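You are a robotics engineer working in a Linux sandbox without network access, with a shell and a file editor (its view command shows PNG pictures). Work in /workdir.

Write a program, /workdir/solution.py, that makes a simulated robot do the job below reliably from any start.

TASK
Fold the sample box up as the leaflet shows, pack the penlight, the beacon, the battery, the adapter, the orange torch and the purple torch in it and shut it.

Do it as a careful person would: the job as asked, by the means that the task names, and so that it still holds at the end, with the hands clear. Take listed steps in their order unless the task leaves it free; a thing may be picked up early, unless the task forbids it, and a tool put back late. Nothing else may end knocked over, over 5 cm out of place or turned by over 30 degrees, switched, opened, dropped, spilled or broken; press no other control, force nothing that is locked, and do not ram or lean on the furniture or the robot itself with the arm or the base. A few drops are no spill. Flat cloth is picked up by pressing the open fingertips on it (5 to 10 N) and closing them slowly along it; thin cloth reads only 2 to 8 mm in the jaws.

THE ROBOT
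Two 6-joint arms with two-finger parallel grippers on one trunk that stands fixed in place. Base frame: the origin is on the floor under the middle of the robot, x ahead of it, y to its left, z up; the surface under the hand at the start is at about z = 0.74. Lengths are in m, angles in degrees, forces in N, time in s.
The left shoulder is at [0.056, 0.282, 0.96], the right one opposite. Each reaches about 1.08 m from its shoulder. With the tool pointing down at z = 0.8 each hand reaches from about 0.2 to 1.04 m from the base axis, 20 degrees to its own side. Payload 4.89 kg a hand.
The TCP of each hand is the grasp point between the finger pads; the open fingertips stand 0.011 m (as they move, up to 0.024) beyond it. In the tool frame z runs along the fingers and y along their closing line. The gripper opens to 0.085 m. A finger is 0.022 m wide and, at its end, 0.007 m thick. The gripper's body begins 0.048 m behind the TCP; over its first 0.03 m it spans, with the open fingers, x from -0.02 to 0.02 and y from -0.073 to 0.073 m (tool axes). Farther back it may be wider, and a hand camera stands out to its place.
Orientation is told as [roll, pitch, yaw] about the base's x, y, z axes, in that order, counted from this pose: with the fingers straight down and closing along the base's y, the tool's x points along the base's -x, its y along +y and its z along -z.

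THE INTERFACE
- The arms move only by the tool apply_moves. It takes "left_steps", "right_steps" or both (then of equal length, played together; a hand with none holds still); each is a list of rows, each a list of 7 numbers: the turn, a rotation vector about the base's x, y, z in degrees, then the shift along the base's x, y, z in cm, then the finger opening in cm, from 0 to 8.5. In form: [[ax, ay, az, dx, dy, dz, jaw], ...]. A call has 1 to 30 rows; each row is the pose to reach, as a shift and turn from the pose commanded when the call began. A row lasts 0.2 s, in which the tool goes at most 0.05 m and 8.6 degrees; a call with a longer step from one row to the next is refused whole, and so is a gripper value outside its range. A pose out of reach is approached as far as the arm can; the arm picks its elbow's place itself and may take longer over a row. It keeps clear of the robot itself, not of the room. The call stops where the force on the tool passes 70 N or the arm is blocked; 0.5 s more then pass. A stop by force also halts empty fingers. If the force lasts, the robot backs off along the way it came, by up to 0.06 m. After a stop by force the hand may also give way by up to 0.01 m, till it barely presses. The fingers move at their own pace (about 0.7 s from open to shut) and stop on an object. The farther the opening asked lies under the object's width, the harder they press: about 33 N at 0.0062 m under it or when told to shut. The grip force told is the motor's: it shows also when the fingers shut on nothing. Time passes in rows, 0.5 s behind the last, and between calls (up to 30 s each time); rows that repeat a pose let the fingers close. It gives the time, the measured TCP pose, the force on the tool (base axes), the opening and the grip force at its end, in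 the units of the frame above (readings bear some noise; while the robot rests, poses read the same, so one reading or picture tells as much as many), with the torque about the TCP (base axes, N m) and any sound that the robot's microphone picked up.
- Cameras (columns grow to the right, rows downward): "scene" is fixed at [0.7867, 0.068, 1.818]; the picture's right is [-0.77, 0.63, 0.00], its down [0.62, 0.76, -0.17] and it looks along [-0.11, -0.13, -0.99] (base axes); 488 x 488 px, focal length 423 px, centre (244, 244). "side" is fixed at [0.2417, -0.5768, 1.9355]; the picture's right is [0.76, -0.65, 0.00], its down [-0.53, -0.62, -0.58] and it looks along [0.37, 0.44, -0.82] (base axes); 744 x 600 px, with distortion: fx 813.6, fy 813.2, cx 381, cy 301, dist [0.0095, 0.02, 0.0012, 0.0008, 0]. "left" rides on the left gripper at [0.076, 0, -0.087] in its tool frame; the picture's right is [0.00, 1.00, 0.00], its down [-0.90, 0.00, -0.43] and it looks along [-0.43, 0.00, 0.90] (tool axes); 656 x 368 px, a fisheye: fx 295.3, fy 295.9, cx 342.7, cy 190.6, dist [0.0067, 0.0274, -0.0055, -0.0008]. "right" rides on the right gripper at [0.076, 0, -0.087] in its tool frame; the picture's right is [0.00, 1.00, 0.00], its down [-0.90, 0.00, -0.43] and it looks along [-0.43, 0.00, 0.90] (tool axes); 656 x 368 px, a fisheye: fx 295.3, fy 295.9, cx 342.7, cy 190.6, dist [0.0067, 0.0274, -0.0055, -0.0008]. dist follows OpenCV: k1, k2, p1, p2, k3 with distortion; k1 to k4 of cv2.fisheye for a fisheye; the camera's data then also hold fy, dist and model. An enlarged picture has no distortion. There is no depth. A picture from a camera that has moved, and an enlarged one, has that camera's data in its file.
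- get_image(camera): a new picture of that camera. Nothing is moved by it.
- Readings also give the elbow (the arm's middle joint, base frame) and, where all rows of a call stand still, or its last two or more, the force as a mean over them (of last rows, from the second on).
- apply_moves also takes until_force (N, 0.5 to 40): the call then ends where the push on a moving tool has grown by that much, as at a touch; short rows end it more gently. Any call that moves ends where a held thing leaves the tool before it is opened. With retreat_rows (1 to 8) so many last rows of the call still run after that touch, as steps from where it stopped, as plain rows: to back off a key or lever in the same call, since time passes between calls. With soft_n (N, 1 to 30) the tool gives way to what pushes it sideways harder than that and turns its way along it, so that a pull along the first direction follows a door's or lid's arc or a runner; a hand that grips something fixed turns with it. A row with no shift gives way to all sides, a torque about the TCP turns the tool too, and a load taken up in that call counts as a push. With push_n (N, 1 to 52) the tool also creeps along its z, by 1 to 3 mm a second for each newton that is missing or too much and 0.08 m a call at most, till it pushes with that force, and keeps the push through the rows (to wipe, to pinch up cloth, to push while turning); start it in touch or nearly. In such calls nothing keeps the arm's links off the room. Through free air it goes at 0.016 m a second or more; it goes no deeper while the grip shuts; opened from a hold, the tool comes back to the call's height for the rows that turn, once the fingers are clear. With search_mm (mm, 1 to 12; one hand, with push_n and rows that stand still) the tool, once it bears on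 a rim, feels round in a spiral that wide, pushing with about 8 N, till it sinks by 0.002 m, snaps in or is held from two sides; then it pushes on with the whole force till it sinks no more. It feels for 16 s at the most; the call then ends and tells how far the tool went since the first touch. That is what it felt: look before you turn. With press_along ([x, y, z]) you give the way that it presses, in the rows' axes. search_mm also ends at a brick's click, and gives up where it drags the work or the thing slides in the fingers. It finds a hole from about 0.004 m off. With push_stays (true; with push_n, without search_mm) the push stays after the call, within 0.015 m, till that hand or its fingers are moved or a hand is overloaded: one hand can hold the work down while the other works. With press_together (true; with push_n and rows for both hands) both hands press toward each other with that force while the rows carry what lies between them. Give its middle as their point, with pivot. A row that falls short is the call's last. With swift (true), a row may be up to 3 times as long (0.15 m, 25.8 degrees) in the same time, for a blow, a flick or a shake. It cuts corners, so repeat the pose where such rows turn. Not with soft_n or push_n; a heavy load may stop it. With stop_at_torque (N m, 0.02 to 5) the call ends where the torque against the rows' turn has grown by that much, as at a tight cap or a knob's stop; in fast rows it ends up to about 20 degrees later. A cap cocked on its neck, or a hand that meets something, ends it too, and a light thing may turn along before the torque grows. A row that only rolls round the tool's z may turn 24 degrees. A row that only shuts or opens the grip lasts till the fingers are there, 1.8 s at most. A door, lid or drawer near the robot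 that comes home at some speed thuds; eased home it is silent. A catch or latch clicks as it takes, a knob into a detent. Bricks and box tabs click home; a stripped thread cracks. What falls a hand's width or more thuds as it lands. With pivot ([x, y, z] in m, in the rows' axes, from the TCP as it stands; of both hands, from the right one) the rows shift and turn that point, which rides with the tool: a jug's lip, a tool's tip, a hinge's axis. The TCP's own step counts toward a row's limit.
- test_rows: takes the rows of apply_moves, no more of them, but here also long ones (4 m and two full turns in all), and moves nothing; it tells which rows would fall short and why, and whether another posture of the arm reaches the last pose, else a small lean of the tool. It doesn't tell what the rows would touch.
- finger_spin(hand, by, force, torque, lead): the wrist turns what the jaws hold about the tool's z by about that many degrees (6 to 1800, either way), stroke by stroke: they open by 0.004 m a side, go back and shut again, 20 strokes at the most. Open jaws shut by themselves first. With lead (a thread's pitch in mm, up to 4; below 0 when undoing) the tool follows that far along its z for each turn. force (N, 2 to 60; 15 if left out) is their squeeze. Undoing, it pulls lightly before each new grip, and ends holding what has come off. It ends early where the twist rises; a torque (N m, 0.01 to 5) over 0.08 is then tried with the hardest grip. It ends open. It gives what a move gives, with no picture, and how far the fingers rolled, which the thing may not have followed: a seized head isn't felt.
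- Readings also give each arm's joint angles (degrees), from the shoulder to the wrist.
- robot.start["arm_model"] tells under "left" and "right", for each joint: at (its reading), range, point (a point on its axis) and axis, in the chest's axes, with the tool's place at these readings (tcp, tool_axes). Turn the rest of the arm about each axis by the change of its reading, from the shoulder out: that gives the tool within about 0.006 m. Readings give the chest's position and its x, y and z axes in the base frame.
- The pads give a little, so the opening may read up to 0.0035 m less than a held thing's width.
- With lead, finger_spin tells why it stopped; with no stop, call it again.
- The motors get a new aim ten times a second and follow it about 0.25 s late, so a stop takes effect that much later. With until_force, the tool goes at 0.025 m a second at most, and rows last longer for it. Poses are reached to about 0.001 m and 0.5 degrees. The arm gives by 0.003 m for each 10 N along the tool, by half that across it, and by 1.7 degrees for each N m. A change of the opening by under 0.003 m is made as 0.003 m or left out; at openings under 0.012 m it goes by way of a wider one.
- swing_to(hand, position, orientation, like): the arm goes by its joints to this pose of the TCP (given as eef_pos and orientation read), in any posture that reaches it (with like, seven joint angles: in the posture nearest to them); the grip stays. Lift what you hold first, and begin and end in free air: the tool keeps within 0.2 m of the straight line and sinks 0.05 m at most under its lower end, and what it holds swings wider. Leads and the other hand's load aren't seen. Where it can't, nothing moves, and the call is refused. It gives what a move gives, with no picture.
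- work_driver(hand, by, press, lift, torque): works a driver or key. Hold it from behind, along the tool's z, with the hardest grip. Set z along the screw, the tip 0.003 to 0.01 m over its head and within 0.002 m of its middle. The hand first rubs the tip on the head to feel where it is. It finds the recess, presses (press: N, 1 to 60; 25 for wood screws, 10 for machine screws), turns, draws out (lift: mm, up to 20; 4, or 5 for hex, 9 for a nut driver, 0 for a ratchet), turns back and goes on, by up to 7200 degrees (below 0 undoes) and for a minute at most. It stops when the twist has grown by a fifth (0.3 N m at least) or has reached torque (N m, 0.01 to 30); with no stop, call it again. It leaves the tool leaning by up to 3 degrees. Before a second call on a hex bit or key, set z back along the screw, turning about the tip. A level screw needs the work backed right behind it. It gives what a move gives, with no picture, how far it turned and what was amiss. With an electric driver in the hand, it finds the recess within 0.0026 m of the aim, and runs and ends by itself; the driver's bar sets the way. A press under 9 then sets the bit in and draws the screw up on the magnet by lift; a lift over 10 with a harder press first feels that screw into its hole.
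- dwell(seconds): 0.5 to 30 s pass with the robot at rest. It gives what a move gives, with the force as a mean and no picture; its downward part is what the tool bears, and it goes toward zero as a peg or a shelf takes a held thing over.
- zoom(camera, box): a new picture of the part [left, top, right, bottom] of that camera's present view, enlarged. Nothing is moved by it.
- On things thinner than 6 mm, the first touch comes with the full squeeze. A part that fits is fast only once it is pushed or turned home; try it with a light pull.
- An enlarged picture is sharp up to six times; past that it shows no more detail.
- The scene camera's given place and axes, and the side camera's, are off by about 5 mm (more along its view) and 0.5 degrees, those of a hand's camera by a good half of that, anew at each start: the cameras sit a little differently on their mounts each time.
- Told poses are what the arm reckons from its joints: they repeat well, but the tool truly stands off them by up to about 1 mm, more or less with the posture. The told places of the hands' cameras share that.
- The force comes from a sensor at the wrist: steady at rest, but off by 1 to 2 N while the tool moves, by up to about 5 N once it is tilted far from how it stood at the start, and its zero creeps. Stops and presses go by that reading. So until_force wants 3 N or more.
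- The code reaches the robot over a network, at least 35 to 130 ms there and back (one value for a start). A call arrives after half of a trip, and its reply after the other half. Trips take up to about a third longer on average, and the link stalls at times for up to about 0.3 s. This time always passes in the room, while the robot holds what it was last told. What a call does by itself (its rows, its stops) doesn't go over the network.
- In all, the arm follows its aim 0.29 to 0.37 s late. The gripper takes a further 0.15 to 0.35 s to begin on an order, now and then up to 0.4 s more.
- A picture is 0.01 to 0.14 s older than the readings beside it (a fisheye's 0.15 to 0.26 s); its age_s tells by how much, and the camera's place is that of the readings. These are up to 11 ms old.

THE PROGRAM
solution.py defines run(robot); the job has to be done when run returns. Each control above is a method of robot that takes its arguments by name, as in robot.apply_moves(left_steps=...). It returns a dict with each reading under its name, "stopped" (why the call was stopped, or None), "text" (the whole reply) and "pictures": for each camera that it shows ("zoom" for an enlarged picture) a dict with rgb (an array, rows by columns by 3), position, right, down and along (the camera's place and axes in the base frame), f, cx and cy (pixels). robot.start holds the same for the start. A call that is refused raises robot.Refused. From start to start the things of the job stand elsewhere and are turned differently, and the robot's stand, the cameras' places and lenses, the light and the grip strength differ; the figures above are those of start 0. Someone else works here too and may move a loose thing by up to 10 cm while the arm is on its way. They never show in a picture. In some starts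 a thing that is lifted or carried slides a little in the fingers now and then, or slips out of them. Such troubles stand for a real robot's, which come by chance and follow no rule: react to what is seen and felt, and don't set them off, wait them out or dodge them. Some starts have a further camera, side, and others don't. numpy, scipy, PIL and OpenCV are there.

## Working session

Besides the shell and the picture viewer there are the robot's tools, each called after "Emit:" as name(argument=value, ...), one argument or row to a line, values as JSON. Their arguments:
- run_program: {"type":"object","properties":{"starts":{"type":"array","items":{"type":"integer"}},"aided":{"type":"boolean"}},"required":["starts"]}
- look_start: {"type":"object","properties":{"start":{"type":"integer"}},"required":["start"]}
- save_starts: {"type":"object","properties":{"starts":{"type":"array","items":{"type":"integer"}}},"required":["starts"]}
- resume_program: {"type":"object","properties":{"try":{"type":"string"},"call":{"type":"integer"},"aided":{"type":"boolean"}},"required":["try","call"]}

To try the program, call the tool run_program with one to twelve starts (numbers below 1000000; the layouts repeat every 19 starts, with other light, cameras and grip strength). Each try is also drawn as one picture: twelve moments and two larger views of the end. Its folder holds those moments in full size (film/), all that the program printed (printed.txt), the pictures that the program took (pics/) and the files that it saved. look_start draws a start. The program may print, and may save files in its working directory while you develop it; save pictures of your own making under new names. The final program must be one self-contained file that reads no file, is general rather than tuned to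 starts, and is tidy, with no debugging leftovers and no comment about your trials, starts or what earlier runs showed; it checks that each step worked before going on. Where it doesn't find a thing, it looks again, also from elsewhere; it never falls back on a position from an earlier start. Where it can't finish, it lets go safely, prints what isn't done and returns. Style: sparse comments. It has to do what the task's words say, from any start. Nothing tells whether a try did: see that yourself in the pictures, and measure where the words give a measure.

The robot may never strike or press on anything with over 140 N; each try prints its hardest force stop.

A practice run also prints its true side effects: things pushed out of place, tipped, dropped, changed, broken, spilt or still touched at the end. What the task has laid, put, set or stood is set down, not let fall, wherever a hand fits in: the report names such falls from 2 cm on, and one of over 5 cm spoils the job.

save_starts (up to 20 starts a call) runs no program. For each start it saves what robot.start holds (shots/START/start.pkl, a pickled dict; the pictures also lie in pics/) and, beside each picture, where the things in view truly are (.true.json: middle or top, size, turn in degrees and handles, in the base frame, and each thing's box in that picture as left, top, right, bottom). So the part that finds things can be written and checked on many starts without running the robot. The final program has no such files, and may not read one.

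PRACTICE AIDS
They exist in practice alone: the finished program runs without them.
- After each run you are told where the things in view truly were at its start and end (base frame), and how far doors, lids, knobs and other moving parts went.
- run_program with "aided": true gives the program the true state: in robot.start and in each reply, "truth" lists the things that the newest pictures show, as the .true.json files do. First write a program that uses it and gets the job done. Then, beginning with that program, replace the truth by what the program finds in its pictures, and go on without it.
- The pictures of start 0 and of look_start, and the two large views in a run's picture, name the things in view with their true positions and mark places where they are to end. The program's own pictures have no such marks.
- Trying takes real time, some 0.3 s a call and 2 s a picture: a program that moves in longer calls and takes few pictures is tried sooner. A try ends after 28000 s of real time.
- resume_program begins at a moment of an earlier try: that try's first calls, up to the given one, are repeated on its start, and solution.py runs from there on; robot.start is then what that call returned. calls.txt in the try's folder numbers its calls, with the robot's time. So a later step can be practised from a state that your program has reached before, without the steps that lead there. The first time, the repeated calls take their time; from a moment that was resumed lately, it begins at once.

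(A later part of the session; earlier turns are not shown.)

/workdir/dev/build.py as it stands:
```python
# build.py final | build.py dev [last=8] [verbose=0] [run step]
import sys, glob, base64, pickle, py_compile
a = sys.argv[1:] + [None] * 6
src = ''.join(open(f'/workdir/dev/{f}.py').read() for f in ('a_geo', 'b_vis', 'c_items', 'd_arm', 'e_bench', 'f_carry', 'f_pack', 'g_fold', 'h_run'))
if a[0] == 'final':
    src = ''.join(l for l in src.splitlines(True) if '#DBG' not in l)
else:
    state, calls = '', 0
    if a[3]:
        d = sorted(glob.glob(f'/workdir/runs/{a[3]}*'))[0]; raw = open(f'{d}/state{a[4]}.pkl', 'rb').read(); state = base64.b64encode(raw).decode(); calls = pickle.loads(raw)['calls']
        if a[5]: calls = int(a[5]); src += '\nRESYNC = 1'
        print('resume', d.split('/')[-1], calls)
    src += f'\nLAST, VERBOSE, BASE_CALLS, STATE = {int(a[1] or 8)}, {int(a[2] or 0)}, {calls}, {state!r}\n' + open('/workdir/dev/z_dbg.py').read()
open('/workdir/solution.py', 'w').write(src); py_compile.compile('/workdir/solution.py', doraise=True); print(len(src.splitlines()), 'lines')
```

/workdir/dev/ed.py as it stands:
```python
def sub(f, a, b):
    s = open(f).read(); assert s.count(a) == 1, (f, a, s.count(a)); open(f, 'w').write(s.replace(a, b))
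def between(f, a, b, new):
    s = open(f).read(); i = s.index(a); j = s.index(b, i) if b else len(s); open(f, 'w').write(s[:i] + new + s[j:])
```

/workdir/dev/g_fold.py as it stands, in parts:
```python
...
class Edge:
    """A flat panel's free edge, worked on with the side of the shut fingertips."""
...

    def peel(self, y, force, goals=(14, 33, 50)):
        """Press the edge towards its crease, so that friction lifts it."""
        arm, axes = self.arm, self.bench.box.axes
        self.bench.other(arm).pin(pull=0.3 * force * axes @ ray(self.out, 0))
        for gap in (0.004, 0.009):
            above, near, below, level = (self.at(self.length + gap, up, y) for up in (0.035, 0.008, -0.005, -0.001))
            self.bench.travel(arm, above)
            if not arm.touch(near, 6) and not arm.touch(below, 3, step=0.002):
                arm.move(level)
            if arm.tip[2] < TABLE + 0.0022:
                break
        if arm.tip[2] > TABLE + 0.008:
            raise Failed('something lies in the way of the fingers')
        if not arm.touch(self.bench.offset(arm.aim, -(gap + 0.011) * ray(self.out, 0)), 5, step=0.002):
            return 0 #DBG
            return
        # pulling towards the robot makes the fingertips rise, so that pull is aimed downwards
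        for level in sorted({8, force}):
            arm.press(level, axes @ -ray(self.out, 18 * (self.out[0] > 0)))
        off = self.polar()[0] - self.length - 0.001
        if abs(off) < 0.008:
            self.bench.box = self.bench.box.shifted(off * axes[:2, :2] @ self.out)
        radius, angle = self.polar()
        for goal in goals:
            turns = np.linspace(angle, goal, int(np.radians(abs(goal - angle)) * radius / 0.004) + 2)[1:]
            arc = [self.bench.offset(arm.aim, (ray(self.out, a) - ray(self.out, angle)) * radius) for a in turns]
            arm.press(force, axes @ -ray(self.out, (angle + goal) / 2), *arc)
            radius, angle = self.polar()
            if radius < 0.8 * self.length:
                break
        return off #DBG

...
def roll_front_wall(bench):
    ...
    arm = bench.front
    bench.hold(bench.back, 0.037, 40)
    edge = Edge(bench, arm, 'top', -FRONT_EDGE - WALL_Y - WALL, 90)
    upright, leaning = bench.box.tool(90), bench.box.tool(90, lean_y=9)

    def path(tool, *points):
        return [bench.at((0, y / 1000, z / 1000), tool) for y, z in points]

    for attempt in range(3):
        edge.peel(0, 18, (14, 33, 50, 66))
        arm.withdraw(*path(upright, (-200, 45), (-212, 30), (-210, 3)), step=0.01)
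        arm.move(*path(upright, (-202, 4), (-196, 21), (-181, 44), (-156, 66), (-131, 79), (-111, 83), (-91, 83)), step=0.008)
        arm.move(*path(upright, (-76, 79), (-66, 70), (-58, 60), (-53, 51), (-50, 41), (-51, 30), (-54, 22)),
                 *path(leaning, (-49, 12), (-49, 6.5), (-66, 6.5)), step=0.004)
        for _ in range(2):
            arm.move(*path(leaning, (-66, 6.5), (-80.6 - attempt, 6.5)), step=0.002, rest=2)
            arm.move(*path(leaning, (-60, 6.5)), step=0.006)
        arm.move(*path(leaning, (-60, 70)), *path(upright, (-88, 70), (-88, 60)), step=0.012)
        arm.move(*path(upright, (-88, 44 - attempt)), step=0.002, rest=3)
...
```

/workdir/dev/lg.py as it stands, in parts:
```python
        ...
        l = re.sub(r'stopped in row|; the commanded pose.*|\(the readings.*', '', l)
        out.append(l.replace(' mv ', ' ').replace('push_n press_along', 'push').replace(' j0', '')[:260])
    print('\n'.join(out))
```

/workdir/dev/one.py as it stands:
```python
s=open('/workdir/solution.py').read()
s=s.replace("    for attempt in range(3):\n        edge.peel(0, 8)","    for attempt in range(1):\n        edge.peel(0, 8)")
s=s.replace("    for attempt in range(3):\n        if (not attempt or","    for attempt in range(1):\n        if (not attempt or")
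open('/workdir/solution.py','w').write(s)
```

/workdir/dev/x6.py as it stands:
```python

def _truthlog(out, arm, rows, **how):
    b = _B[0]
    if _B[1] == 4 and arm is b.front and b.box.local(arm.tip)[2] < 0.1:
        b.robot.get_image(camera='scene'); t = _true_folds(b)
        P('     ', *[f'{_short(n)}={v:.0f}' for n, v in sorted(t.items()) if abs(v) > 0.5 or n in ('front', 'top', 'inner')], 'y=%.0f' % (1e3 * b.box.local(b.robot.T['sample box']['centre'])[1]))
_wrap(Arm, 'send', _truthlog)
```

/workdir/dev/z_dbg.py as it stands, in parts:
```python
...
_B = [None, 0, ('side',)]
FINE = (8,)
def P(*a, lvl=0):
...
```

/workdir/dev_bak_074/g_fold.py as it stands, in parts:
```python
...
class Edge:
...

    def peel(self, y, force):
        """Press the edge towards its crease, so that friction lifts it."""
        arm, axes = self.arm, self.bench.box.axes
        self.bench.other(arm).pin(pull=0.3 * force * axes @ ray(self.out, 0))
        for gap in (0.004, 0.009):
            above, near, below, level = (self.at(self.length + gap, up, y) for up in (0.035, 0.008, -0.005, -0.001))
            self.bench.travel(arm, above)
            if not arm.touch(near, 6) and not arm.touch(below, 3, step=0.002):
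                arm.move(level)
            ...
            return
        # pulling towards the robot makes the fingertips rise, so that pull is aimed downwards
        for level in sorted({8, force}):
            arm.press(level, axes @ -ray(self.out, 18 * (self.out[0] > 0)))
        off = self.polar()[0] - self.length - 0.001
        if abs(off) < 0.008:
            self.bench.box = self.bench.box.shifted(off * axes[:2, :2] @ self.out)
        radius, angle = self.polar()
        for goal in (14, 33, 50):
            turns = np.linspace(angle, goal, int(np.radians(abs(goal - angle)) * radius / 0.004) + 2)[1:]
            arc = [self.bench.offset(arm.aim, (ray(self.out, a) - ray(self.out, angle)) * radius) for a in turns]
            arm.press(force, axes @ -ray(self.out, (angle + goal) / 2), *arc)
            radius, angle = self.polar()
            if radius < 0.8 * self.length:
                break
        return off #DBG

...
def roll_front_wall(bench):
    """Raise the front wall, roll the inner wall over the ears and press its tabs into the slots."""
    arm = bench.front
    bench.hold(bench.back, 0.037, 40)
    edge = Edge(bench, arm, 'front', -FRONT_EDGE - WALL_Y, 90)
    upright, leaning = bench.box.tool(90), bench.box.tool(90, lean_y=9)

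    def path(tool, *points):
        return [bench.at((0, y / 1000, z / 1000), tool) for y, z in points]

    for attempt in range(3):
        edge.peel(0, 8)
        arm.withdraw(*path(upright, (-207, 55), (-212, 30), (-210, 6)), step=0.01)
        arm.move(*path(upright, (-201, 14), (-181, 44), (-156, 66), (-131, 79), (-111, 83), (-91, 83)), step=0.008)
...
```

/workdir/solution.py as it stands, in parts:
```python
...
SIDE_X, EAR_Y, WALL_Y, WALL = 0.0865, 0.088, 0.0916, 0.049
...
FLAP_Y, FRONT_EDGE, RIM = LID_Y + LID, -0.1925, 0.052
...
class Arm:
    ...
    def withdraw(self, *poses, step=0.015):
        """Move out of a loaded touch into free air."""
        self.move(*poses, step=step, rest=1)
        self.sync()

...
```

```bash
cd /workdir; cat runs/075_start54/log.txt | cut -c1-190 | sed -E 's/ +/ /g; s/(fbe|nbe|fs|ns)=[0-9]+ //g; s/push_n press_along/push/; s/ o \[.*//; s/^\[([0-9]+) [0-9]+s\]/\1/' | sed -n '14,75p'
```

```text
144 front=0 inner=-0 top=0 y=1
145 mv r 8 tip [ -0.7 -204.2 0.9] f [-0.1 0. 0.6] j0 until_force
146 front=0 inner=-0 top=0 y=1
147 mv r 5 tip [ -0.7 -204. 1. ] f [-0.3 -9.6 0. ] j0 push
148 front=-0 inner=-0 top=0 y=1
149 mv r 5 tip [ -1. -203.8 1.1] f [ -0.4 -16.9 -0.1] j0 push
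150 front=0 inner=0 top=0 y=1
151 mv r 4 tip [ -0.9 -202.9 14.8] f [ -1.4 -17.2 1.7] j0 push
152 front=1 inner=7 top=7 y=1
153 mv r 5 tip [ -0.8 -194.1 32.6] f [ -2.5 -14.8 6.3] j0 push
154 front=-0 inner=24 top=15 y=1
155 mv r 4 tip [ -0.7 -183.1 42.4] f [ -3.5 -11.5 10.5] j0 push
156 front=-0 inner=46 top=12 y=1
157 mv r 4 tip [ -0.9 -164.2 35.5] f [-0.4 -3.3 1.2] j0 push
158 front=5 inner=64 nfe=85 top=14 y=1
158 peel edge -0.7 end -15.6/70
159 mv r 10 tip [ 0.6 -208.7 2.7] f [0.1 0.2 0.2] j0
160 front=0 inner=30 top=2 y=1
161 mv r 4 tip [ -0.1 -196.7 21.1] f [ 0. -0.5 -0.8] j0
162 front=2 inner=31 top=3 y=1
163 mv r 4 tip [ -0.5 -181. 44.2] f [ 0.8 -1.5 -1. ] j0
164 front=9 inner=44 top=7 y=1
165 mv r 4 tip [ -0.1 -161.9 61.2] f [-0.2 -2.3 -1.3] j0
166 front=18 inner=54 top=11 y=1
167 mv r 4 tip [ 0. -137.9 76. ] f [-0.4 -2.8 0.3] j0
168 front=35 inner=57 top=12 y=1
169 mv r 4 tip [ -0.2 -111.6 83.9] f [ 1.2 -2. 0.4] j0
170 front=54 inner=57 top=12 y=1
171 mv r 3 tip [ -0.5 -91.5 83.5] f [-0.3 -1.4 1.1] j0
172 ffe=88 front=68 inner=57 nfe=88 top=12 y=1
173 ffe=88 front=68 inner=57 nfe=88 top=12 y=1
174 mv r 4 tip [ -0.3 -76.3 79.8] f [-0.5 -1.2 2.4] j0
175 ffe=88 front=79 inner=58 nfe=89 top=12 y=1
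176 mv r 4 tip [ -0.4 -65.9 71.6] f [-0.8 -0.3 2.8] j0
177 ffe=89 front=85 inner=64 nfe=89 top=13 y=1
178 mv r 4 tip [ -0.2 -58.4 61.4] f [-0.2 -1.9 2.7] j0
179 ffe=90 front=90 inner=72 nfe=90 top=14 y=1
180 mv r 4 tip [ 0.1 -52.4 49.6] f [ 0.6 -0.8 4.1] j0
181 ffe=90 front=90 inner=94 nfe=90 top=16 y=1
182 mv r 4 tip [ 0.2 -50.2 35.4] f [0.2 0.7 2.6] j0
183 ffe=90 front=88 inner=116 nfe=90 top=15 y=1
184 mv r 4 tip [ -0. -53.2 23.6] f [0.5 1.6 2.5] j0
185 ffe=90 front=89 inner=131 nfe=90 top=15 y=-0
186 mv r 4 tip [ 0.1 -49. 12.5] f [0.2 2. 0.6] j0
187 ffe=89 front=87 inner=126 nfe=89 top=10 y=-0
188 mv r 2 tip [ -0.1 -49.2 6.4] f [ 0.3 -0.3 -0.4] j0
189 ffe=88 front=50 inner=70 nfe=86 top=4 y=-0
190 ffe=88 front=50 inner=70 nfe=86 top=4 y=-0
191 mv r 4 tip [ -0.3 -63. 6.6] f [ 0.3 0.2 -0.4] j0
192 ffe=88 front=50 inner=70 nfe=86 top=4 y=-0
193 mv r 1 tip [ -0.1 -66.1 6.3] f [ 0.5 -0.1 -0.7] j0
194 ffe=88 front=50 inner=70 nfe=86 top=4 y=-0
195 ffe=88 front=50 inner=70 nfe=86 top=4 y=-0
196 mv r 4 tip [ -0.2 -71.1 6.6] f [ 0.4 0.3 -0.5] j0
197 ffe=88 front=50 inner=70 nfe=86 top=4 y=-0
198 mv r 4 tip [ 0.2 -78.8 6.9] f [ 0.3 -0. -0.5] j0
199 ffe=88 front=50 inner=70 nfe=86 top=4 y=-0
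200 mv r 3 tip [ -0.4 -80.3 6.3] f [ 0.4 -0. -0.4] j0
201 ffe=88 front=50 inner=70 nfe=86 top=4 y=-0
202 ffe=88 front=50 inner=70 nfe=86 top=4 y=-0
203 mv r 4 tip [ -0.2 -59.8 7.2] f [ 0.4 -0.3 0. ] j0
204 ffe=88 front=50 inner=70 nfe=86 top=4 y=-0
```

```bash
cd /workdir/dev
cp ../dev_bak_074/g_fold.py g_fold.py; python3 - <<'EOF'
from ed import *
sub('g_fold.py', "def peel(self, y, force):", "def peel(self, y, force, goals=(14, 33, 50)):")
sub('g_fold.py', "for goal in (14, 33, 50):", "for goal in goals:")
sub('g_fold.py', "sorted({8, force})", "sorted({min(8, force), force})")
sub('g_fold.py', "    edge = Edge(bench, arm, 'front', -FRONT_EDGE - WALL_Y, 90)\n", "")
sub('g_fold.py', """    for attempt in range(3):
        edge.peel(0, 8)
""", """    if sum(bench.box.folds.get(name, 0) for name in ('front', 'top', 'inner')) < 10:
        Edge(bench, arm, 'top', -FRONT_EDGE - WALL_Y - WALL, 90).peel(0, 18, (14, 31))
        arm.withdraw(*path(upright, (-204, 12), (-208, 12)), step=0.005)
    for attempt in range(3):
        Edge(bench, arm, 'front', -FRONT_EDGE - WALL_Y, 90).peel(0, 6)
""")
EOF
python3 build.py dev 4 2 072_start54 4; cat x6.py >> ../solution.py; python3 one.py; sed -i 's/^FINE = (8,)/FINE = (4,)/' ../solution.py
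cat > fl.sh <<'EOF'
cat /workdir/runs/$1*/log.txt | cut -c1-190 | sed -E 's/ +/ /g; s/(fbe|nbe|fs|ns)=[0-9]+ //g; s/push_n press_along/push/; s/ o \[.*//; s/^\[([0-9]+) [0-9]+s\]/\1/; s/ j0//; s/mv . //; s/tip //' | awk '{ if ($2 ~ /=/) { $1=""; if (!done) printf "%s", $0; done=1 } else { printf "\n%s", $0; done=0 } }' | sed -n "$2p"
EOF
```

```text
resume 072_start54 128
1630 lines
```

Emit:
resume_program(
  try="072_start54",
  call=128,
  aided=true,
)

```text
start 54: the program ran to its end; ended at 427 s after 123 calls; force stops 0; side effects: none; picture: runs/076_start54/film.png
truly, at the start (base frame, m): sample box middle [0.669, -0.096, 0.741], turned 21.0 degrees; penlight middle [0.914, 0.254, 0.749], turned -90.0 degrees; sample box inside top [0.668, -0.095, 0.743], turned 21.0 degrees; beacon middle [0.843, 0.28, 0.753], turned 169.0 degrees; battery middle [0.733, 0.291, 0.748], turned 98.0 degrees; adapter middle [0.823, -0.353, 0.751], turned 179.0 degrees; torch middle [0.686, -0.318, 0.751], turned 2.0 degrees; torch middle [0.789, -0.432, 0.751], turned 1.0 degrees; sample box left front ear middle [0.607, -0.246, 0.741], turned to -0.0 degrees (shut 90.0, open 0.0); sample box inner wall middle [0.73, -0.257, 0.741], turned to -0.0 degrees (shut 90.0, open 0.0); sample box wall top middle [0.72, -0.231, 0.741], turned to -0.0 degrees (shut 90.0, open 0.0); sample box right lid wing middle [0.681, 0.155, 0.741], turned to 0.0 degrees (shut 90.0, open 0.0); sample box lid flap middle [0.549, 0.215, 0.741], turned to 0.0 degrees (shut 90.0, open 0.0); sample box front wall middle [0.71, -0.205, 0.741], turned to -0.0 degrees (shut 90.0, open 0.0); sample box left side middle [0.565, -0.136, 0.741], turned to 0.0 degrees (shut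 90.0, open 0.0); sample box lid middle [0.587, 0.116, 0.741], turned to 0.0 degrees (shut 90.0, open 0.0)
truly, at the end (base frame, m): sample box middle [0.668, -0.098, 0.741], turned 21.0 degrees; penlight middle [0.914, 0.254, 0.749], turned -90.0 degrees; sample box inside top [0.667, -0.096, 0.743], turned 21.0 degrees; beacon middle [0.843, 0.28, 0.753], turned 169.0 degrees; battery middle [0.733, 0.291, 0.748], turned 98.0 degrees; adapter middle [0.823, -0.353, 0.751], turned 179.0 degrees; torch middle [0.693, -0.346, 0.751], turned 3.0 degrees; torch middle [0.789, -0.432, 0.751], turned 1.0 degrees; sample box wall top middle [0.699, -0.181, 0.791], turned to 87.4 degrees (shut 90.0, open 0.0); sample box inner wall middle [0.697, -0.177, 0.767], turned to 91.8 degrees (shut 90.0, open 0.0); sample box front wall middle [0.7, -0.184, 0.766], turned to 89.4 degrees (shut 90.0, open 0.0); sample box right front ear middle [0.752, -0.16, 0.766], turned to 89.6 degrees (shut 90.0, open 0.0); sample box right side middle [0.748, -0.067, 0.766], turned to 90.0 degrees (shut 90.0, open 0.0); sample box left side middle [0.587, -0.128, 0.766], turned to 90.1 degrees (shut 90.0, open 0.0); sample box right back ear middle [0.693, 0.003, 0.766], turned to 95.5 degrees (shut 90.0, open 0.0); sample box left back ear middle [0.582, -0.038, 0.766], turned to 94.3 degrees (shut 90.0, open 0.0)
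truly, parts that move: sample box left front ear turns from 90 (shut) to 0 (open) degrees: -0 at the start, -0 to 90.1 on the way, 89.6 at the end; sample box inner wall turns from 90 (shut) to 0 (open) degrees: -0 at the start, -0 to 108.1 on the way, 91.8 at the end; sample box wall top turns from 90 (shut) to 0 (open) degrees: -0 at the start, -0 to 98.3 on the way, 87.4 at the end; sample box right lid wing turns from 90 (shut) to 0 (open) degrees: 0 at the start, 0 to 0 on the way, 0 at the end; sample box lid flap turns from 90 (shut) to 0 (open) degrees: 0 at the start, 0 to 0 on the way, 0 at the end; sample box front wall turns from 90 (shut) to 0 (open) degrees: -0 at the start, -0.1 to 90.6 on the way, 89.4 at the end; sample box left side turns from 90 (shut) to 0 (open) degrees: 0 at the start, 0 to 90.1 on the way, 90.1 at the end; sample box lid turns from 90 (shut) to 0 (open) degrees: 0 at the start, -0.2 to 0 on the way, -0.2 at the end
done
```

```bash
cd /workdir/dev; sh fl.sh 076 10,70
```

```text
141 7 [ -0.4 -206.7 10.6] f [ 0.3 -0.2 0.1] until_force front=0 inner=-0 top=0 y=1
143 7 [ -1.1 -206.8 0.7] f [0.1 0.9 1.5] until_force front=0 inner=-0 top=0 y=1
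145 8 [ -0.4 -204.2 0.7] f [-0.5 -0.2 0.7] until_force front=0 inner=-0 top=0 y=1
147 5 [ -0.3 -204.2 0.8] f [ 2.2 -8.2 -0.2] push front=-0 inner=-0 top=0 y=1
149 5 [ -0.4 -204.1 1.3] f [ 2. -18.6 0. ] push front=0 inner=0 top=0 y=1
151 4 [ -0.4 -202.7 15.7] f [ 0.9 -17. 2.2] push front=-0 inner=8 top=8 y=0
153 4 [ -0.3 -195.9 30. ] f [ -0.2 -16.2 6. ] push front=-0 inner=21 top=15 y=0
154 peel edge -0.4 end 0.8/33
155 4 [ -0.3 -203.3 11.6] f [-1.1 -8.2 1. ] inner=10 top=3 y=0
157 2 [ -0.1 -203.8 10.1] f [-0.7 -0.9 -0.2] inner=8 top=3 y=0
161 3 [-0.4 38.3 7.5] f [ 0.9 -2.3 39.8] j33 push push_stays
162 3 [ -0.2 -207.7 37. ] f [ 0.2 0.2 -0.1] inner=7 top=1 y=0
165 7 [ -0.3 -207.2 9. ] f [ 0.1 -0.3 -0.1] until_force front=1 inner=7 top=1 y=0
167 7 [ -0.6 -208.1 0.8] f [ 1.3 -0.2 1.1] until_force front=1 inner=7 top=1 y=0
169 8 [ -0.3 -204.2 0.8] f [-0.6 -0.3 0.8] until_force front=1 inner=7 top=1 y=0
171 5 [ -0.2 -204. 0.8] f [-0.8 -6.3 0.8] push front=1 inner=7 top=1 y=0
173 7 [ -0.3 -198.9 25.3] f [ 0.1 -3.4 -0.9] push front=10 inner=12 top=7 y=1
175 9 [ -0.6 -181.5 54.7] f [-0.7 -3.9 0.3] push front=24 inner=17 top=12 y=1
177 7 [ -0.3 -161.4 72.4] f [ 0.7 -3.4 0.9] push front=38 inner=19 top=14 y=1
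178 peel edge -0.5 end -8.8/50
179 12 [ 0.1 -209.5 6. ] f [ 0.1 -0.4 -0.3] front=14 inner=7 top=0 y=1
181 4 [ 0.1 -195.4 26.9] f [ 1. -6.1 1.9] front=19 inner=9 top=3 y=1
183 4 [ 0.2 -177.4 49.3] f [-0.5 -4. 1. ] front=32 inner=14 top=8 y=1
185 4 [ -0.1 -156.1 65.8] f [ 1.3 -2.1 -0.2] front=47 inner=15 top=10 y=1
187 4 [ -0.4 -131.3 78.2] f [ 0.1 -1.4 -1.1] front=63 inner=14 top=9 y=1
189 4 [ 0. -104.8 82.9] f [ 0.3 -1.7 -0.1] ffe=89 front=83 inner=12 top=7 y=1
191 2 [ -0.4 -92.1 82.3] f [ 0.7 -3.5 -0.9] ffe=90 front=90 inner=13 nfe=90 top=9 y=1
194 4 [ -0.1 -77.6 79.7] f [ 0.8 -4.8 1. ] ffe=90 front=91 inner=19 nfe=90 top=26 y=1
196 4 [ 0.4 -66.5 71.3] f [-0.5 -3.3 2.6] ffe=90 front=91 inner=19 nfe=90 top=46 y=1
198 4 [ -0. -58.2 61.3] f [ 1.1 -2.1 2.6] ffe=90 front=90 inner=19 nfe=90 top=62 y=1
200 4 [ 0.3 -52.4 50.6] f [ 0.1 -2. 5. ] ffe=90 front=90 inner=18 nfe=90 top=80 y=1
202 4 [ 0.3 -49.8 36.2] f [0.7 0.6 6.3] ffe=90 front=90 inner=25 nfe=90 top=98 y=1
204 4 [ 0.2 -52.2 24.2] f [-0.8 2.3 4.4] ffe=90 front=90 inner=45 nfe=90 top=98 y=1
206 4 [ 0.2 -47.7 13.2] f [-0.2 1.2 3. ] ffe=90 front=90 inner=48 nfe=90 top=98 y=1
208 2 [ -0.1 -47.4 6.8] f [0.3 2.6 0.5] ffe=90 front=90 inner=50 nfe=90 top=98 y=1
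211 4 [ -0.3 -56.3 5.3] f [ 1.6 13.2 -2. ] ffe=90 front=89 inner=63 nfe=90 top=96 y=-0
213 1 [ -0.3 -57.9 5.6] f [ 1.4 17.1 -2. ] ffe=90 front=89 inner=68 nfe=90 top=93 y=-0
216 4 [ -0.3 -64.5 7.4] f [-1. 14.4 2. ] ffe=90 front=89 inner=90 nfe=90 top=79 y=-0
218 4 [ -0.3 -72.5 8.1] f [-0.6 14.1 2.8] ffe=90 front=90 inner=108 nfe=90 top=70 y=-2
220 3 [ -0.1 -74.7 7.8] f [-0.2 13.8 1.9] ffe=90 front=90 inner=107 nfe=90 top=73 y=-2
223 4 [ 0. -60.2 5.6] f [ 0.1 -0.5 -0.1] ffe=90 front=90 inner=100 nfe=90 top=79 y=-2
226 4 [ 0.1 -65.6 6.6] f [ 0.3 -0. -0.4] ffe=90 front=90 inner=100 nfe=90 top=79 y=-2
228 4 [ -0.3 -72.9 6.5] f [ 0.7 1.3 -0.4] ffe=90 front=90 inner=100 nfe=90 top=80 y=-2
230 heard: click, click
230 4 [ -0.5 -74.4 6.3] f [ 0.8 16.1 0.2] ffe=90 front=90 inner=99 nfe=90 top=81 y=-2
232 2 [ -0.4 -74.6 6.3] f [ 0.6 15.9 0.3] ffe=90 front=90 inner=99 nfe=90 top=81 y=-2
235 4 [ 0. -59.7 6.6] f [ 0.1 -0.6 -0.3] ffe=90 front=90 inner=98 nfe=90 top=81 y=-2
238 10 [ -0.1 -87.2 59.2] f [ 0. 0. -0.1] ffe=90 front=90 inner=98 nfe=90 top=81 y=-2
240 4 [ 0.2 -87.3 53.6] f [1.1 0.2 2.3] ffe=90 front=90 inner=98 nfe=90 top=81 y=-2
242 4 [ -0. -87.5 52.7] f [-5.2 1.4 15.6] ffe=90 front=89 inner=93 nfe=90 top=86 y=-2
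244 4 [ 0. -87.4 52.5] f [-5.3 1.7 17.7] ffe=90 front=89 inner=92 nfe=90 top=87 y=-2
247 5 [ -0.4 -88. 90. ] f [ 0.4 -0.1 -0.7] front=89 inner=92 top=87 y=-2
249 STOP stopped in row 4 (left hand): the held thing left the tool; the commanded pose is now the measured one [-3.8 49.4 67.3]
249 5 [-3.7 39.6 47.2] f [ 0.1 -1.4 -0.1] j30
250 3 [ 0. 35.8 66.9] f [ 0.1 -1.4 -0.5] j30
251 14 [-20.3 399.7 240.5] f [-0.1 -0.2 -0.1]
251 done
```

```bash
cd /workdir/dev
python3 - <<'EOF'
from ed import *
sub('g_fold.py', """        Edge(bench, arm, 'top', -FRONT_EDGE - WALL_Y - WALL, 90).peel(0, 18, (14, 31))
        arm.withdraw(*path(upright, (-204, 12), (-208, 12)), step=0.005)
""", """        # a hard peel only cocks the edge, as it would go on to crease the inner wall before the wall's top
        Edge(bench, arm, 'top', -FRONT_EDGE - WALL_Y - WALL, 90).peel(0, 18, (14, 31))
        arm.withdraw(*path(upright, (-206, 20), (-214, 14)), step=0.005)
""")
EOF
sed -n 80,200p a_geo.py; cat b_vis.py c_items.py
```

```text
            placed[name] = np.eye(3), np.zeros(3)
            continue
        pivot, bend = vec(*crease, CARD / 2), turn((out[1], -out[0], 0), folds.get(name, 0))
        rotation, shift = placed[parent]
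        placed[name] = rotation @ bend, shift + rotation @ (pivot - bend @ pivot)
    return placed


def outline_samples():
    """Points round both faces of each panel, with the outline's direction at each."""
    names, points, tangents, faces = [], [], [], []
    for name, (*_, outline) in PANELS.items():
        for z in (0, CARD):
            corners = np.array([(x, y, z) for x, y in outline])
            first = len(points)
            for a, b in zip(corners, np.roll(corners, -1, 0)):
                count = int(np.linalg.norm(b - a) / 0.004) + 1
                points += [a + (b - a) * k / count for k in range(count)]
                tangents += [(b - a) / np.linalg.norm(b - a)] * count
            names += [name] * (len(points) - first)
            faces.append(slice(first, len(points)))
    return np.array(names), np.array(points), np.array(tangents), faces


OWNER, OUTLINE, TANGENT, FACES = outline_samples()
MEMBERS = {name: np.flatnonzero(OWNER == name) for name in PANELS}


class Frame:
    """Axes on the table; x points away from the robot, whichever way y does."""

    def __init__(self, x, y, yaw):
        c, s = cos_sin(yaw)
        self.pose, self.origin, self.handed = vec(x, y, yaw), vec(x, y, TABLE), 1 if c > 0 else -1
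        self.axes = np.array([(c * self.handed, s * self.handed, 0), (-s, c, 0), UP]).T

    def world(self, point):
        return self.origin + np.asarray(point, float) @ self.axes.T

    def local(self, point):
        return (np.asarray(point, float) - self.origin) @ self.axes


class Box(Frame):
    """Where the box lies and how far each crease is folded."""

    def __init__(self, x, y, yaw, folds):
        super().__init__(x, y, yaw)
        self.folds = dict(folds)

    def tool(self, yaw=0, lean_y=0):
        """Fingers down, closing along y at yaw 0, the gripper's body leaning towards +y."""
        rotation = turn((1, 0, 0), -lean_y) @ turn(UP, yaw)
        return self.axes @ rotation @ FINGERS_DOWN @ np.diag([1, self.handed, 1])

    def folded(self, flat=OUTLINE):
        points = np.empty_like(flat)
        for name, (rotation, shift) in placements(self.folds).items():
            points[MEMBERS[name]] = flat[MEMBERS[name]] @ rotation.T + shift
        return self.world(points)

    def polygons(self):
        points = self.folded()
        return [points[face] for face in FACES]

    def surface(self):
        """Points spread over all panels."""
        points = self.folded()
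        rings = [points[index].mean(0) * (1 - scale) + points[index] * scale
                 for index in MEMBERS.values() for scale in (1, 0.6, 0.2)]
        return np.vstack(rings)[::5]

    def with_folds(self, changes):
        return Box(*self.pose, {**self.folds, **changes})

    def shifted(self, by):
        return Box(*(self.pose + (*by, 0)), self.folds)


class Leaflet(Frame):
    """The leaflet leans back from its foot, whose middle is the origin."""
    HALF, SLOPE, HEIGHT = 0.21, 2.0, 0.27

    def surface(self):
        z, y = np.meshgrid(np.linspace(0, self.HEIGHT, 10), np.linspace(-self.HALF, self.HALF, 22))
        return self.world(np.c_[z.ravel() / self.SLOPE, y.ravel(), z.ravel()])


MAP_CORNER, MAP_SHAPE, MAP_CELL = vec(0.3, -0.8), (225, 375), 0.004


def to_cells(points):
    """Cells of the table's map, as an index."""
    cells = np.round((np.asarray(points)[..., :2] - MAP_CORNER) / MAP_CELL).astype(np.int32)
    return tuple(np.clip(cells, 0, np.subtract(MAP_SHAPE, 1)).T)


def cover(polygons):
    covered = np.zeros(MAP_SHAPE, np.uint8)
    for polygon in polygons:
        cv2.fillPoly(covered, [np.c_[to_cells(polygon)[::-1]]], 1)
    return covered > 0


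# Colours are log ratios less those of the table: warm is red over blue, green is green over both.
CARD_WARM, WHITE = 0.54, (0.16, 0, 0.3)


class Camera:
    """What is learnt of a hand camera: the table's colour in it and how it sits on its mount."""

    def __init__(self):
        self.table, self.mount = None, np.zeros(6)


class View:
    def __init__(self, picture, camera):
        self.data, self.camera = picture, camera
        self.axes = np.array([picture['right'], picture['down'], picture['along']], float)
        self.position = np.array(picture['position'], float)
        log = np.log(cv2.GaussianBlur(picture['rgb'].astype(np.float32), (0, 0), 0.8) + 4)
        red, green, blue = cv2.split(log)
        self.colour = np.dstack([red - blue, green - (red + blue) / 2, (red + green + blue) / 3])
        self.size = self.colour.shape[:2]
        if camera.table is None:
            camera.table = self.table_colour()
        self.colour -= camera.table
        self.colour[picture['rgb'].min(-1) > 235] = WHITE
        warm, green, light = cv2.split(self.colour)
        neutral = (abs(green) < 0.09) & (light > -1.0)
        self.card = neutral & (warm > CARD_WARM * 0.6) & (warm < CARD_WARM * 1.5)
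        self.table = neutral & (abs(warm) < 0.085)
        self.beyond = neutral & (warm < CARD_WARM * 0.55)

    def table_colour(self):
        """The bluest colour that covers much of the work area."""
        grid = np.mgrid[0.5:1:0.005, -0.5:0.4:0.005].reshape(2, -1).T
        seen = self.sample(self.colour, self.project(np.c_[grid, np.full(len(grid), TABLE)]))
        seen = seen[seen[:, 2] > np.log(60)]
        counts, edges = np.histogram(seen[:, 0], np.arange(-1, 1, 0.04))
        warm = edges[np.argmax(counts > 0.3 * counts.max())] + 0.03
        return np.median(seen[abs(seen[:, 0] - warm) < 0.07], 0)

    def project(self, points, mount=None):
        mount = self.camera.mount if mount is None else mount
        ray = ((points - self.position) @ self.axes.T - mount[:3]) @ Rotation.from_rotvec(mount[3:]).as_matrix()
        radius = np.hypot(ray[..., 0], ray[..., 1]) + 1e-9
        angle = np.minimum(np.arctan2(radius, ray[..., 2]), 1.5)
        scale = angle * np.polyval([*self.data['dist'][::-1], 1], angle ** 2) / radius
        return np.stack([self.data['cx'] + self.data['f'] * scale * ray[..., 0],
                         self.data['cy'] + self.data['fy'] * scale * ray[..., 1]], -1)

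    @staticmethod
    def sample(image, pixels):
        """The image's values at these pixels, 0 outside it."""
        flat = pixels.reshape(-1, 2).astype(np.float32)
        padded = np.resize(flat, (len(flat) // 1000 + 1, 1000, 2))
        values = cv2.remap(image.astype(np.float32), padded, None, cv2.INTER_LINEAR)
        return values.reshape(-1, *image.shape[2:])[:len(flat)].reshape(*pixels.shape[:-1], *image.shape[2:])

    def plan(self, image, corner, shape, cell, height):
        """The image as seen from straight above on a level plane; rows run along x."""
        cells = np.moveaxis(np.indices(shape), 0, -1) * cell + corner
        return self.sample(image, self.project(np.dstack([cells, np.full(shape, TABLE + height)])))

    def silhouette(self, box, zoom=1):
        pixels = (self.project(box.folded()) + 0.5) * zoom - 0.5
        fixed = np.round(pixels * 8).astype(np.int32)
        mask = np.zeros(np.multiply(self.size, zoom), np.uint8)
        for under, over in zip(FACES[::2], FACES[1::2]):
            a, b = fixed[under], fixed[over]
            for shape in (a, b, *np.stack([a, b, np.roll(b, -1, 0), np.roll(a, -1, 0)], 1)):
                cv2.fillPoly(mask, [shape], 1, shift=3)
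        return mask

    def mismatch(self, box):
        inside = self.silhouette(box) > 0
        return (inside & self.beyond).sum() + (~inside & self.card).sum()

    def edges(self, box, reach):
        """Pair the box's silhouette with the card's edge against the table, up to reach pixels off."""
        pixels = self.project(box.folded())
        along = self.project(box.folded(OUTLINE + TANGENT * 0.001)) - pixels
        normal = along[:, ::-1] * (1, -1) / (np.linalg.norm(along, axis=1, keepdims=True) + 1e-9)
        mask = self.silhouette(box, 3)

        def covered(offset):
            return self.sample(mask, (pixels + normal * offset + 0.5) * 3 - 0.5) > 0.5

        normal *= np.where(covered(0.7), -1, 1)[:, None]
        index = np.flatnonzero(~covered(0.7) & ~covered(5) & covered(-0.7) & covered(-5))
        steps = np.arange(-reach - 4, reach + 4.1, 0.5)
        probes = pixels[index, None] + normal[index, None] * steps[:, None]
        card, table = self.sample(self.card, probes), self.sample(self.table, probes)
        warm = self.sample(self.colour[..., 0], probes) - CARD_WARM / 2
        here, after = warm[:, 8:-8], warm[:, 9:-7]
        crossing = (here > 0) & (after <= 0) & (card[:, :-16] > 0.5) & (table[:, 16:] > 0.5)
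        offsets = np.where(crossing, steps[8:-8] + 0.5 * here / np.maximum(here - after, 1e-6), np.inf)
        offset = offsets[np.arange(len(index)), np.argmin(abs(offsets), 1)]
        found = np.isfinite(offset)
        contradicted = ~found & ((table[:, 0] > 0.5) | (card[:, -1] > 0.5))
        kept = index[found]
        return kept, normal[kept], pixels[kept] + normal[kept] * offset[found, None], contradicted.sum()


def best_cover(evidence, polygons, yaws):
    """The place and turn at which the polygons best cover the evidence on a map, and end where it does."""
    middle = MAP_CORNER + 100 * MAP_CELL

    def best_at(yaw):
        inside = cover(polygon[:, :2] @ turn(UP, -yaw)[:2, :2] + middle for polygon in polygons)[:201, :201]
        pattern = 2.0 * inside - cv2.dilate(inside.astype(np.uint8), np.ones((11, 11)))
        scores = cv2.filter2D(evidence.astype(np.float32), -1, pattern, borderType=cv2.BORDER_CONSTANT)
        return scores.max(), *MAP_CORNER + MAP_CELL * vec(*np.unravel_index(scores.argmax(), MAP_SHAPE)), yaw

    return max(map(best_at, yaws))[1:]


def search_box(views, folds, yaws):
    evidence = sum(view.plan(view.card * 1.0 - view.table, MAP_CORNER, MAP_SHAPE, MAP_CELL, 0.01) for view in views)
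    return Box(*best_cover(np.clip(evidence, -1, 1), Box(0, 0, 0, folds).polygons(), yaws), folds)


def search_leaflet(bare, box):
    """The leaflet's foot, where it hides the table beyond the blank."""
    evidence = np.where(bare | cover(box.polygons()), -1, 1)
    evidence[:to_cells(box.origin)[0]] = -1
    foot = np.array([(0, -1), (0, 1), (0.3, 1), (0.3, -1)]) * Leaflet.HALF
    return Leaflet(*best_cover(evidence, [foot], range(-30, 31, 2)))


def fit_box(views, box, loose=(), calibrate=False, slack=0.03):
    """Refine the box's pose, its loose creases and, if asked, the cameras' mounts; None if it won't fit."""
    cameras = list(dict.fromkeys(view.camera for view in views)) if calibrate else []
    prior = np.r_[box.pose, [box.folds.get(name, 0) for name in loose], np.zeros(6 * len(cameras))]
    spread = np.r_[slack, slack, 8, [10] * len(loose), ([0.003] * 3 + [0.005] * 3) * len(cameras)]

    def unpack(state):
        values = prior + state * spread
        mounts = dict(zip(cameras, values[3 + len(loose):].reshape(-1, 6)))
        return Box(*values[:3], {**box.folds, **dict(zip(loose, values[3:]))}), mounts

    def misfit(state):
        guess, mounts = unpack(state)
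        points = guess.folded()
        return np.concatenate([((view.project(points[index], mounts.get(view.camera)) - edge) * normal).sum(1)
                               for view, (index, normal, edge, _) in zip(views, pairs)])

    state, fitted, unit = np.zeros(len(prior)), box, np.eye(len(prior))
    for reach in (24, 12, 6, 3):
        pairs = [view.edges(fitted, reach) for view in views]
        slopes = np.array([misfit(state + step * 0.01) - misfit(state - step * 0.01) for step in unit]).T * 50
        for _ in range(4):
            residual = misfit(state)
            weights = 0.25 / (1 + (residual * 4 / reach) ** 2)
            knowledge = slopes.T * weights @ slopes + unit
            state = state - np.linalg.solve(knowledge, slopes.T * weights @ residual + state)
        fitted, mounts = unpack(state)
        for camera, mount in mounts.items():
            camera.mount = mount
    matched, contradicted = sum(len(pair[0]) for pair in pairs), sum(pair[3] for pair in pairs)
    own = 3 + len(loose)
    error = np.sqrt(np.diag(np.linalg.inv(knowledge[:own, :own])))[:3] * spread[:3]
    fit_box.info = (matched, contradicted, error * (1e3, 1e3, 1), np.sqrt(np.mean(residual ** 2)), pairs) #DBG
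    sure = matched > 5 * contradicted and max(error[:2]) < 0.0015 and error[2] < 0.8
    return fitted if sure else None


# patch: length and width of the coloured part; width: in the jaws; slot: x, y and tool yaw in the box
Kind = namedtuple('Kind', 'patch height width slot')
KINDS = {
    'penlight': Kind((0.115, 0.019), 0.018, 0.019, (0.0, 0.064, 0)),
    'beacon': Kind((0.042, 0.042), 0.026, 0.044, (0.010, -0.053, 90)),
    'battery': Kind((0.046, 0.026), 0.017, 0.026, (0.047, -0.016, 0)),
    'adapter': Kind((0.044, 0.034), 0.022, 0.034, (-0.034, -0.020, 0)),
    'orange torch': Kind((0.063, 0.032), 0.026, 0.025, (-0.037, 0.025, 0)),
    'purple torch': Kind((0.063, 0.032), 0.026, 0.025, (0.037, 0.025, 0)),
}
TORCH_HEAD, CLEAR_SIGHT = 0.02, 0.005
# axis points to the narrower end; doubt is how far the patch's size is off, slant allowed for
Sighting = namedtuple('Sighting', 'centre axis slant doubt')


def disc(cells):
    return cv2.getStructuringElement(cv2.MORPH_ELLIPSE, (2 * cells + 1, 2 * cells + 1))


def item_masks(colour):
    warm, green, light = cv2.split(colour)
    masks = {
        'penlight': (warm < -0.45) & (abs(green) < 0.14) & (light < 0.15),
        'beacon': (warm > 0.6) & (green < -0.22),
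        'orange torch': (warm > 0.95) & (green > -0.12) & (green < 0.2),
        'purple torch': (abs(warm + 0.1) < 0.3) & (green < -0.19),
        'battery': (abs(warm) < 0.35) & (green > 0.15),
        'adapter': (abs(warm - WHITE[0]) < 0.09) & (abs(green) < 0.07) & (light > 0.1),
    }
    masks = {name: (mask & (light > -1.5)).astype(np.uint8) for name, mask in masks.items()}
    white = cv2.morphologyEx(masks['adapter'], cv2.MORPH_OPEN, disc(1))
    levers = cv2.dilate(masks['orange torch'] | masks['purple torch'], disc(5))
    label = cv2.morphologyEx(masks['battery'] & (1 - levers), cv2.MORPH_CLOSE, disc(4))
    label = cv2.morphologyEx(label, cv2.MORPH_OPEN, disc(3))
    _, parts = cv2.connectedComponents(white)
    cap = np.isin(parts, parts[cv2.dilate(label, disc(2)) & white > 0]) & cv2.dilate(label, disc(9))
    masks['battery'], masks['adapter'] = label | cap, white & (1 - cap)
    return masks


def measure_patch(kind, cells, eye, height):
    """A patch of colour, given as places on a level plane at that height, taken for an item."""
    drop = eye[2] - TABLE - height
    cells = cells + (eye[:2] - cells) * (kind.height / 2 - height) / drop
    centre, size, angle = cv2.minAreaRect(cells.astype(np.float32) * 1000)
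    centre, size = np.divide(centre, 1000), np.divide(size, 1000) + 0.001
    axis = vec(*cos_sin(angle + 90 * (size[1] > size[0])))
    if (cells.mean(0) - centre) @ axis > 0:
        axis = -axis
    slant = np.linalg.norm(centre - eye[:2]) / drop
    excess = np.sort(size)[::-1] - kind.patch
    doubt = max(-excess.min(), excess.max() - kind.height * slant, 0)
    measure_patch.sizes[slant] = np.sort(size)[::-1] #DBG
    return Sighting(centre, axis, slant, doubt)
measure_patch.sizes = {} #DBG


def sight_items(view, box):
    """name -> the patches that have the item's colour and about its size, and lie on the table or the box."""
    cell, height = 0.0015, 0.013
    reach = min(0.5, 1.3 * (view.position[2] - TABLE))
    corner, shape = view.position[:2] - reach, (int(2 * reach / cell),) * 2
    colour = view.plan(view.colour + (0, 0, 9), corner, shape, cell, height) - np.float32((0, 0, 9))
    ground = view.plan(view.table | view.card & (view.silhouette(box) > 0), corner, shape, cell, height)
    unseen = cv2.dilate((colour[..., 2] < -8).astype(np.uint8), disc(2))
    found = {name: [] for name in KINDS}
    for name, mask in item_masks(colour).items():
        mask = cv2.morphologyEx(cv2.morphologyEx(mask, cv2.MORPH_CLOSE, disc(3)), cv2.MORPH_OPEN, disc(2))
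        for contour in cv2.findContours(mask, cv2.RETR_EXTERNAL, cv2.CHAIN_APPROX_NONE)[0]:
            if len(contour) < 30:
                continue
            patch = cv2.fillPoly(np.zeros_like(mask), [contour], 1)
            sighting = measure_patch(KINDS[name], np.argwhere(patch) * cell + corner, view.position, height)
            if sighting.doubt < 0.014 and sighting.slant < 1.2 and not (unseen & patch).any():
                rim = cv2.dilate(patch, disc(9)) > cv2.dilate(patch, disc(5))
                if ground[rim].mean() > 0.55:
                    found[name].append(sighting)
    return found


def spine(name, sighting):
    """Points along the item's middle line; the item lies within half its width of them."""
    length = KINDS[name].patch[0] + 0.03 * (name == 'adapter') - KINDS[name].patch[1]
    return sighting.centre + np.linspace(-0.5, 0.5, 9)[:, None] * length * sighting.axis
```

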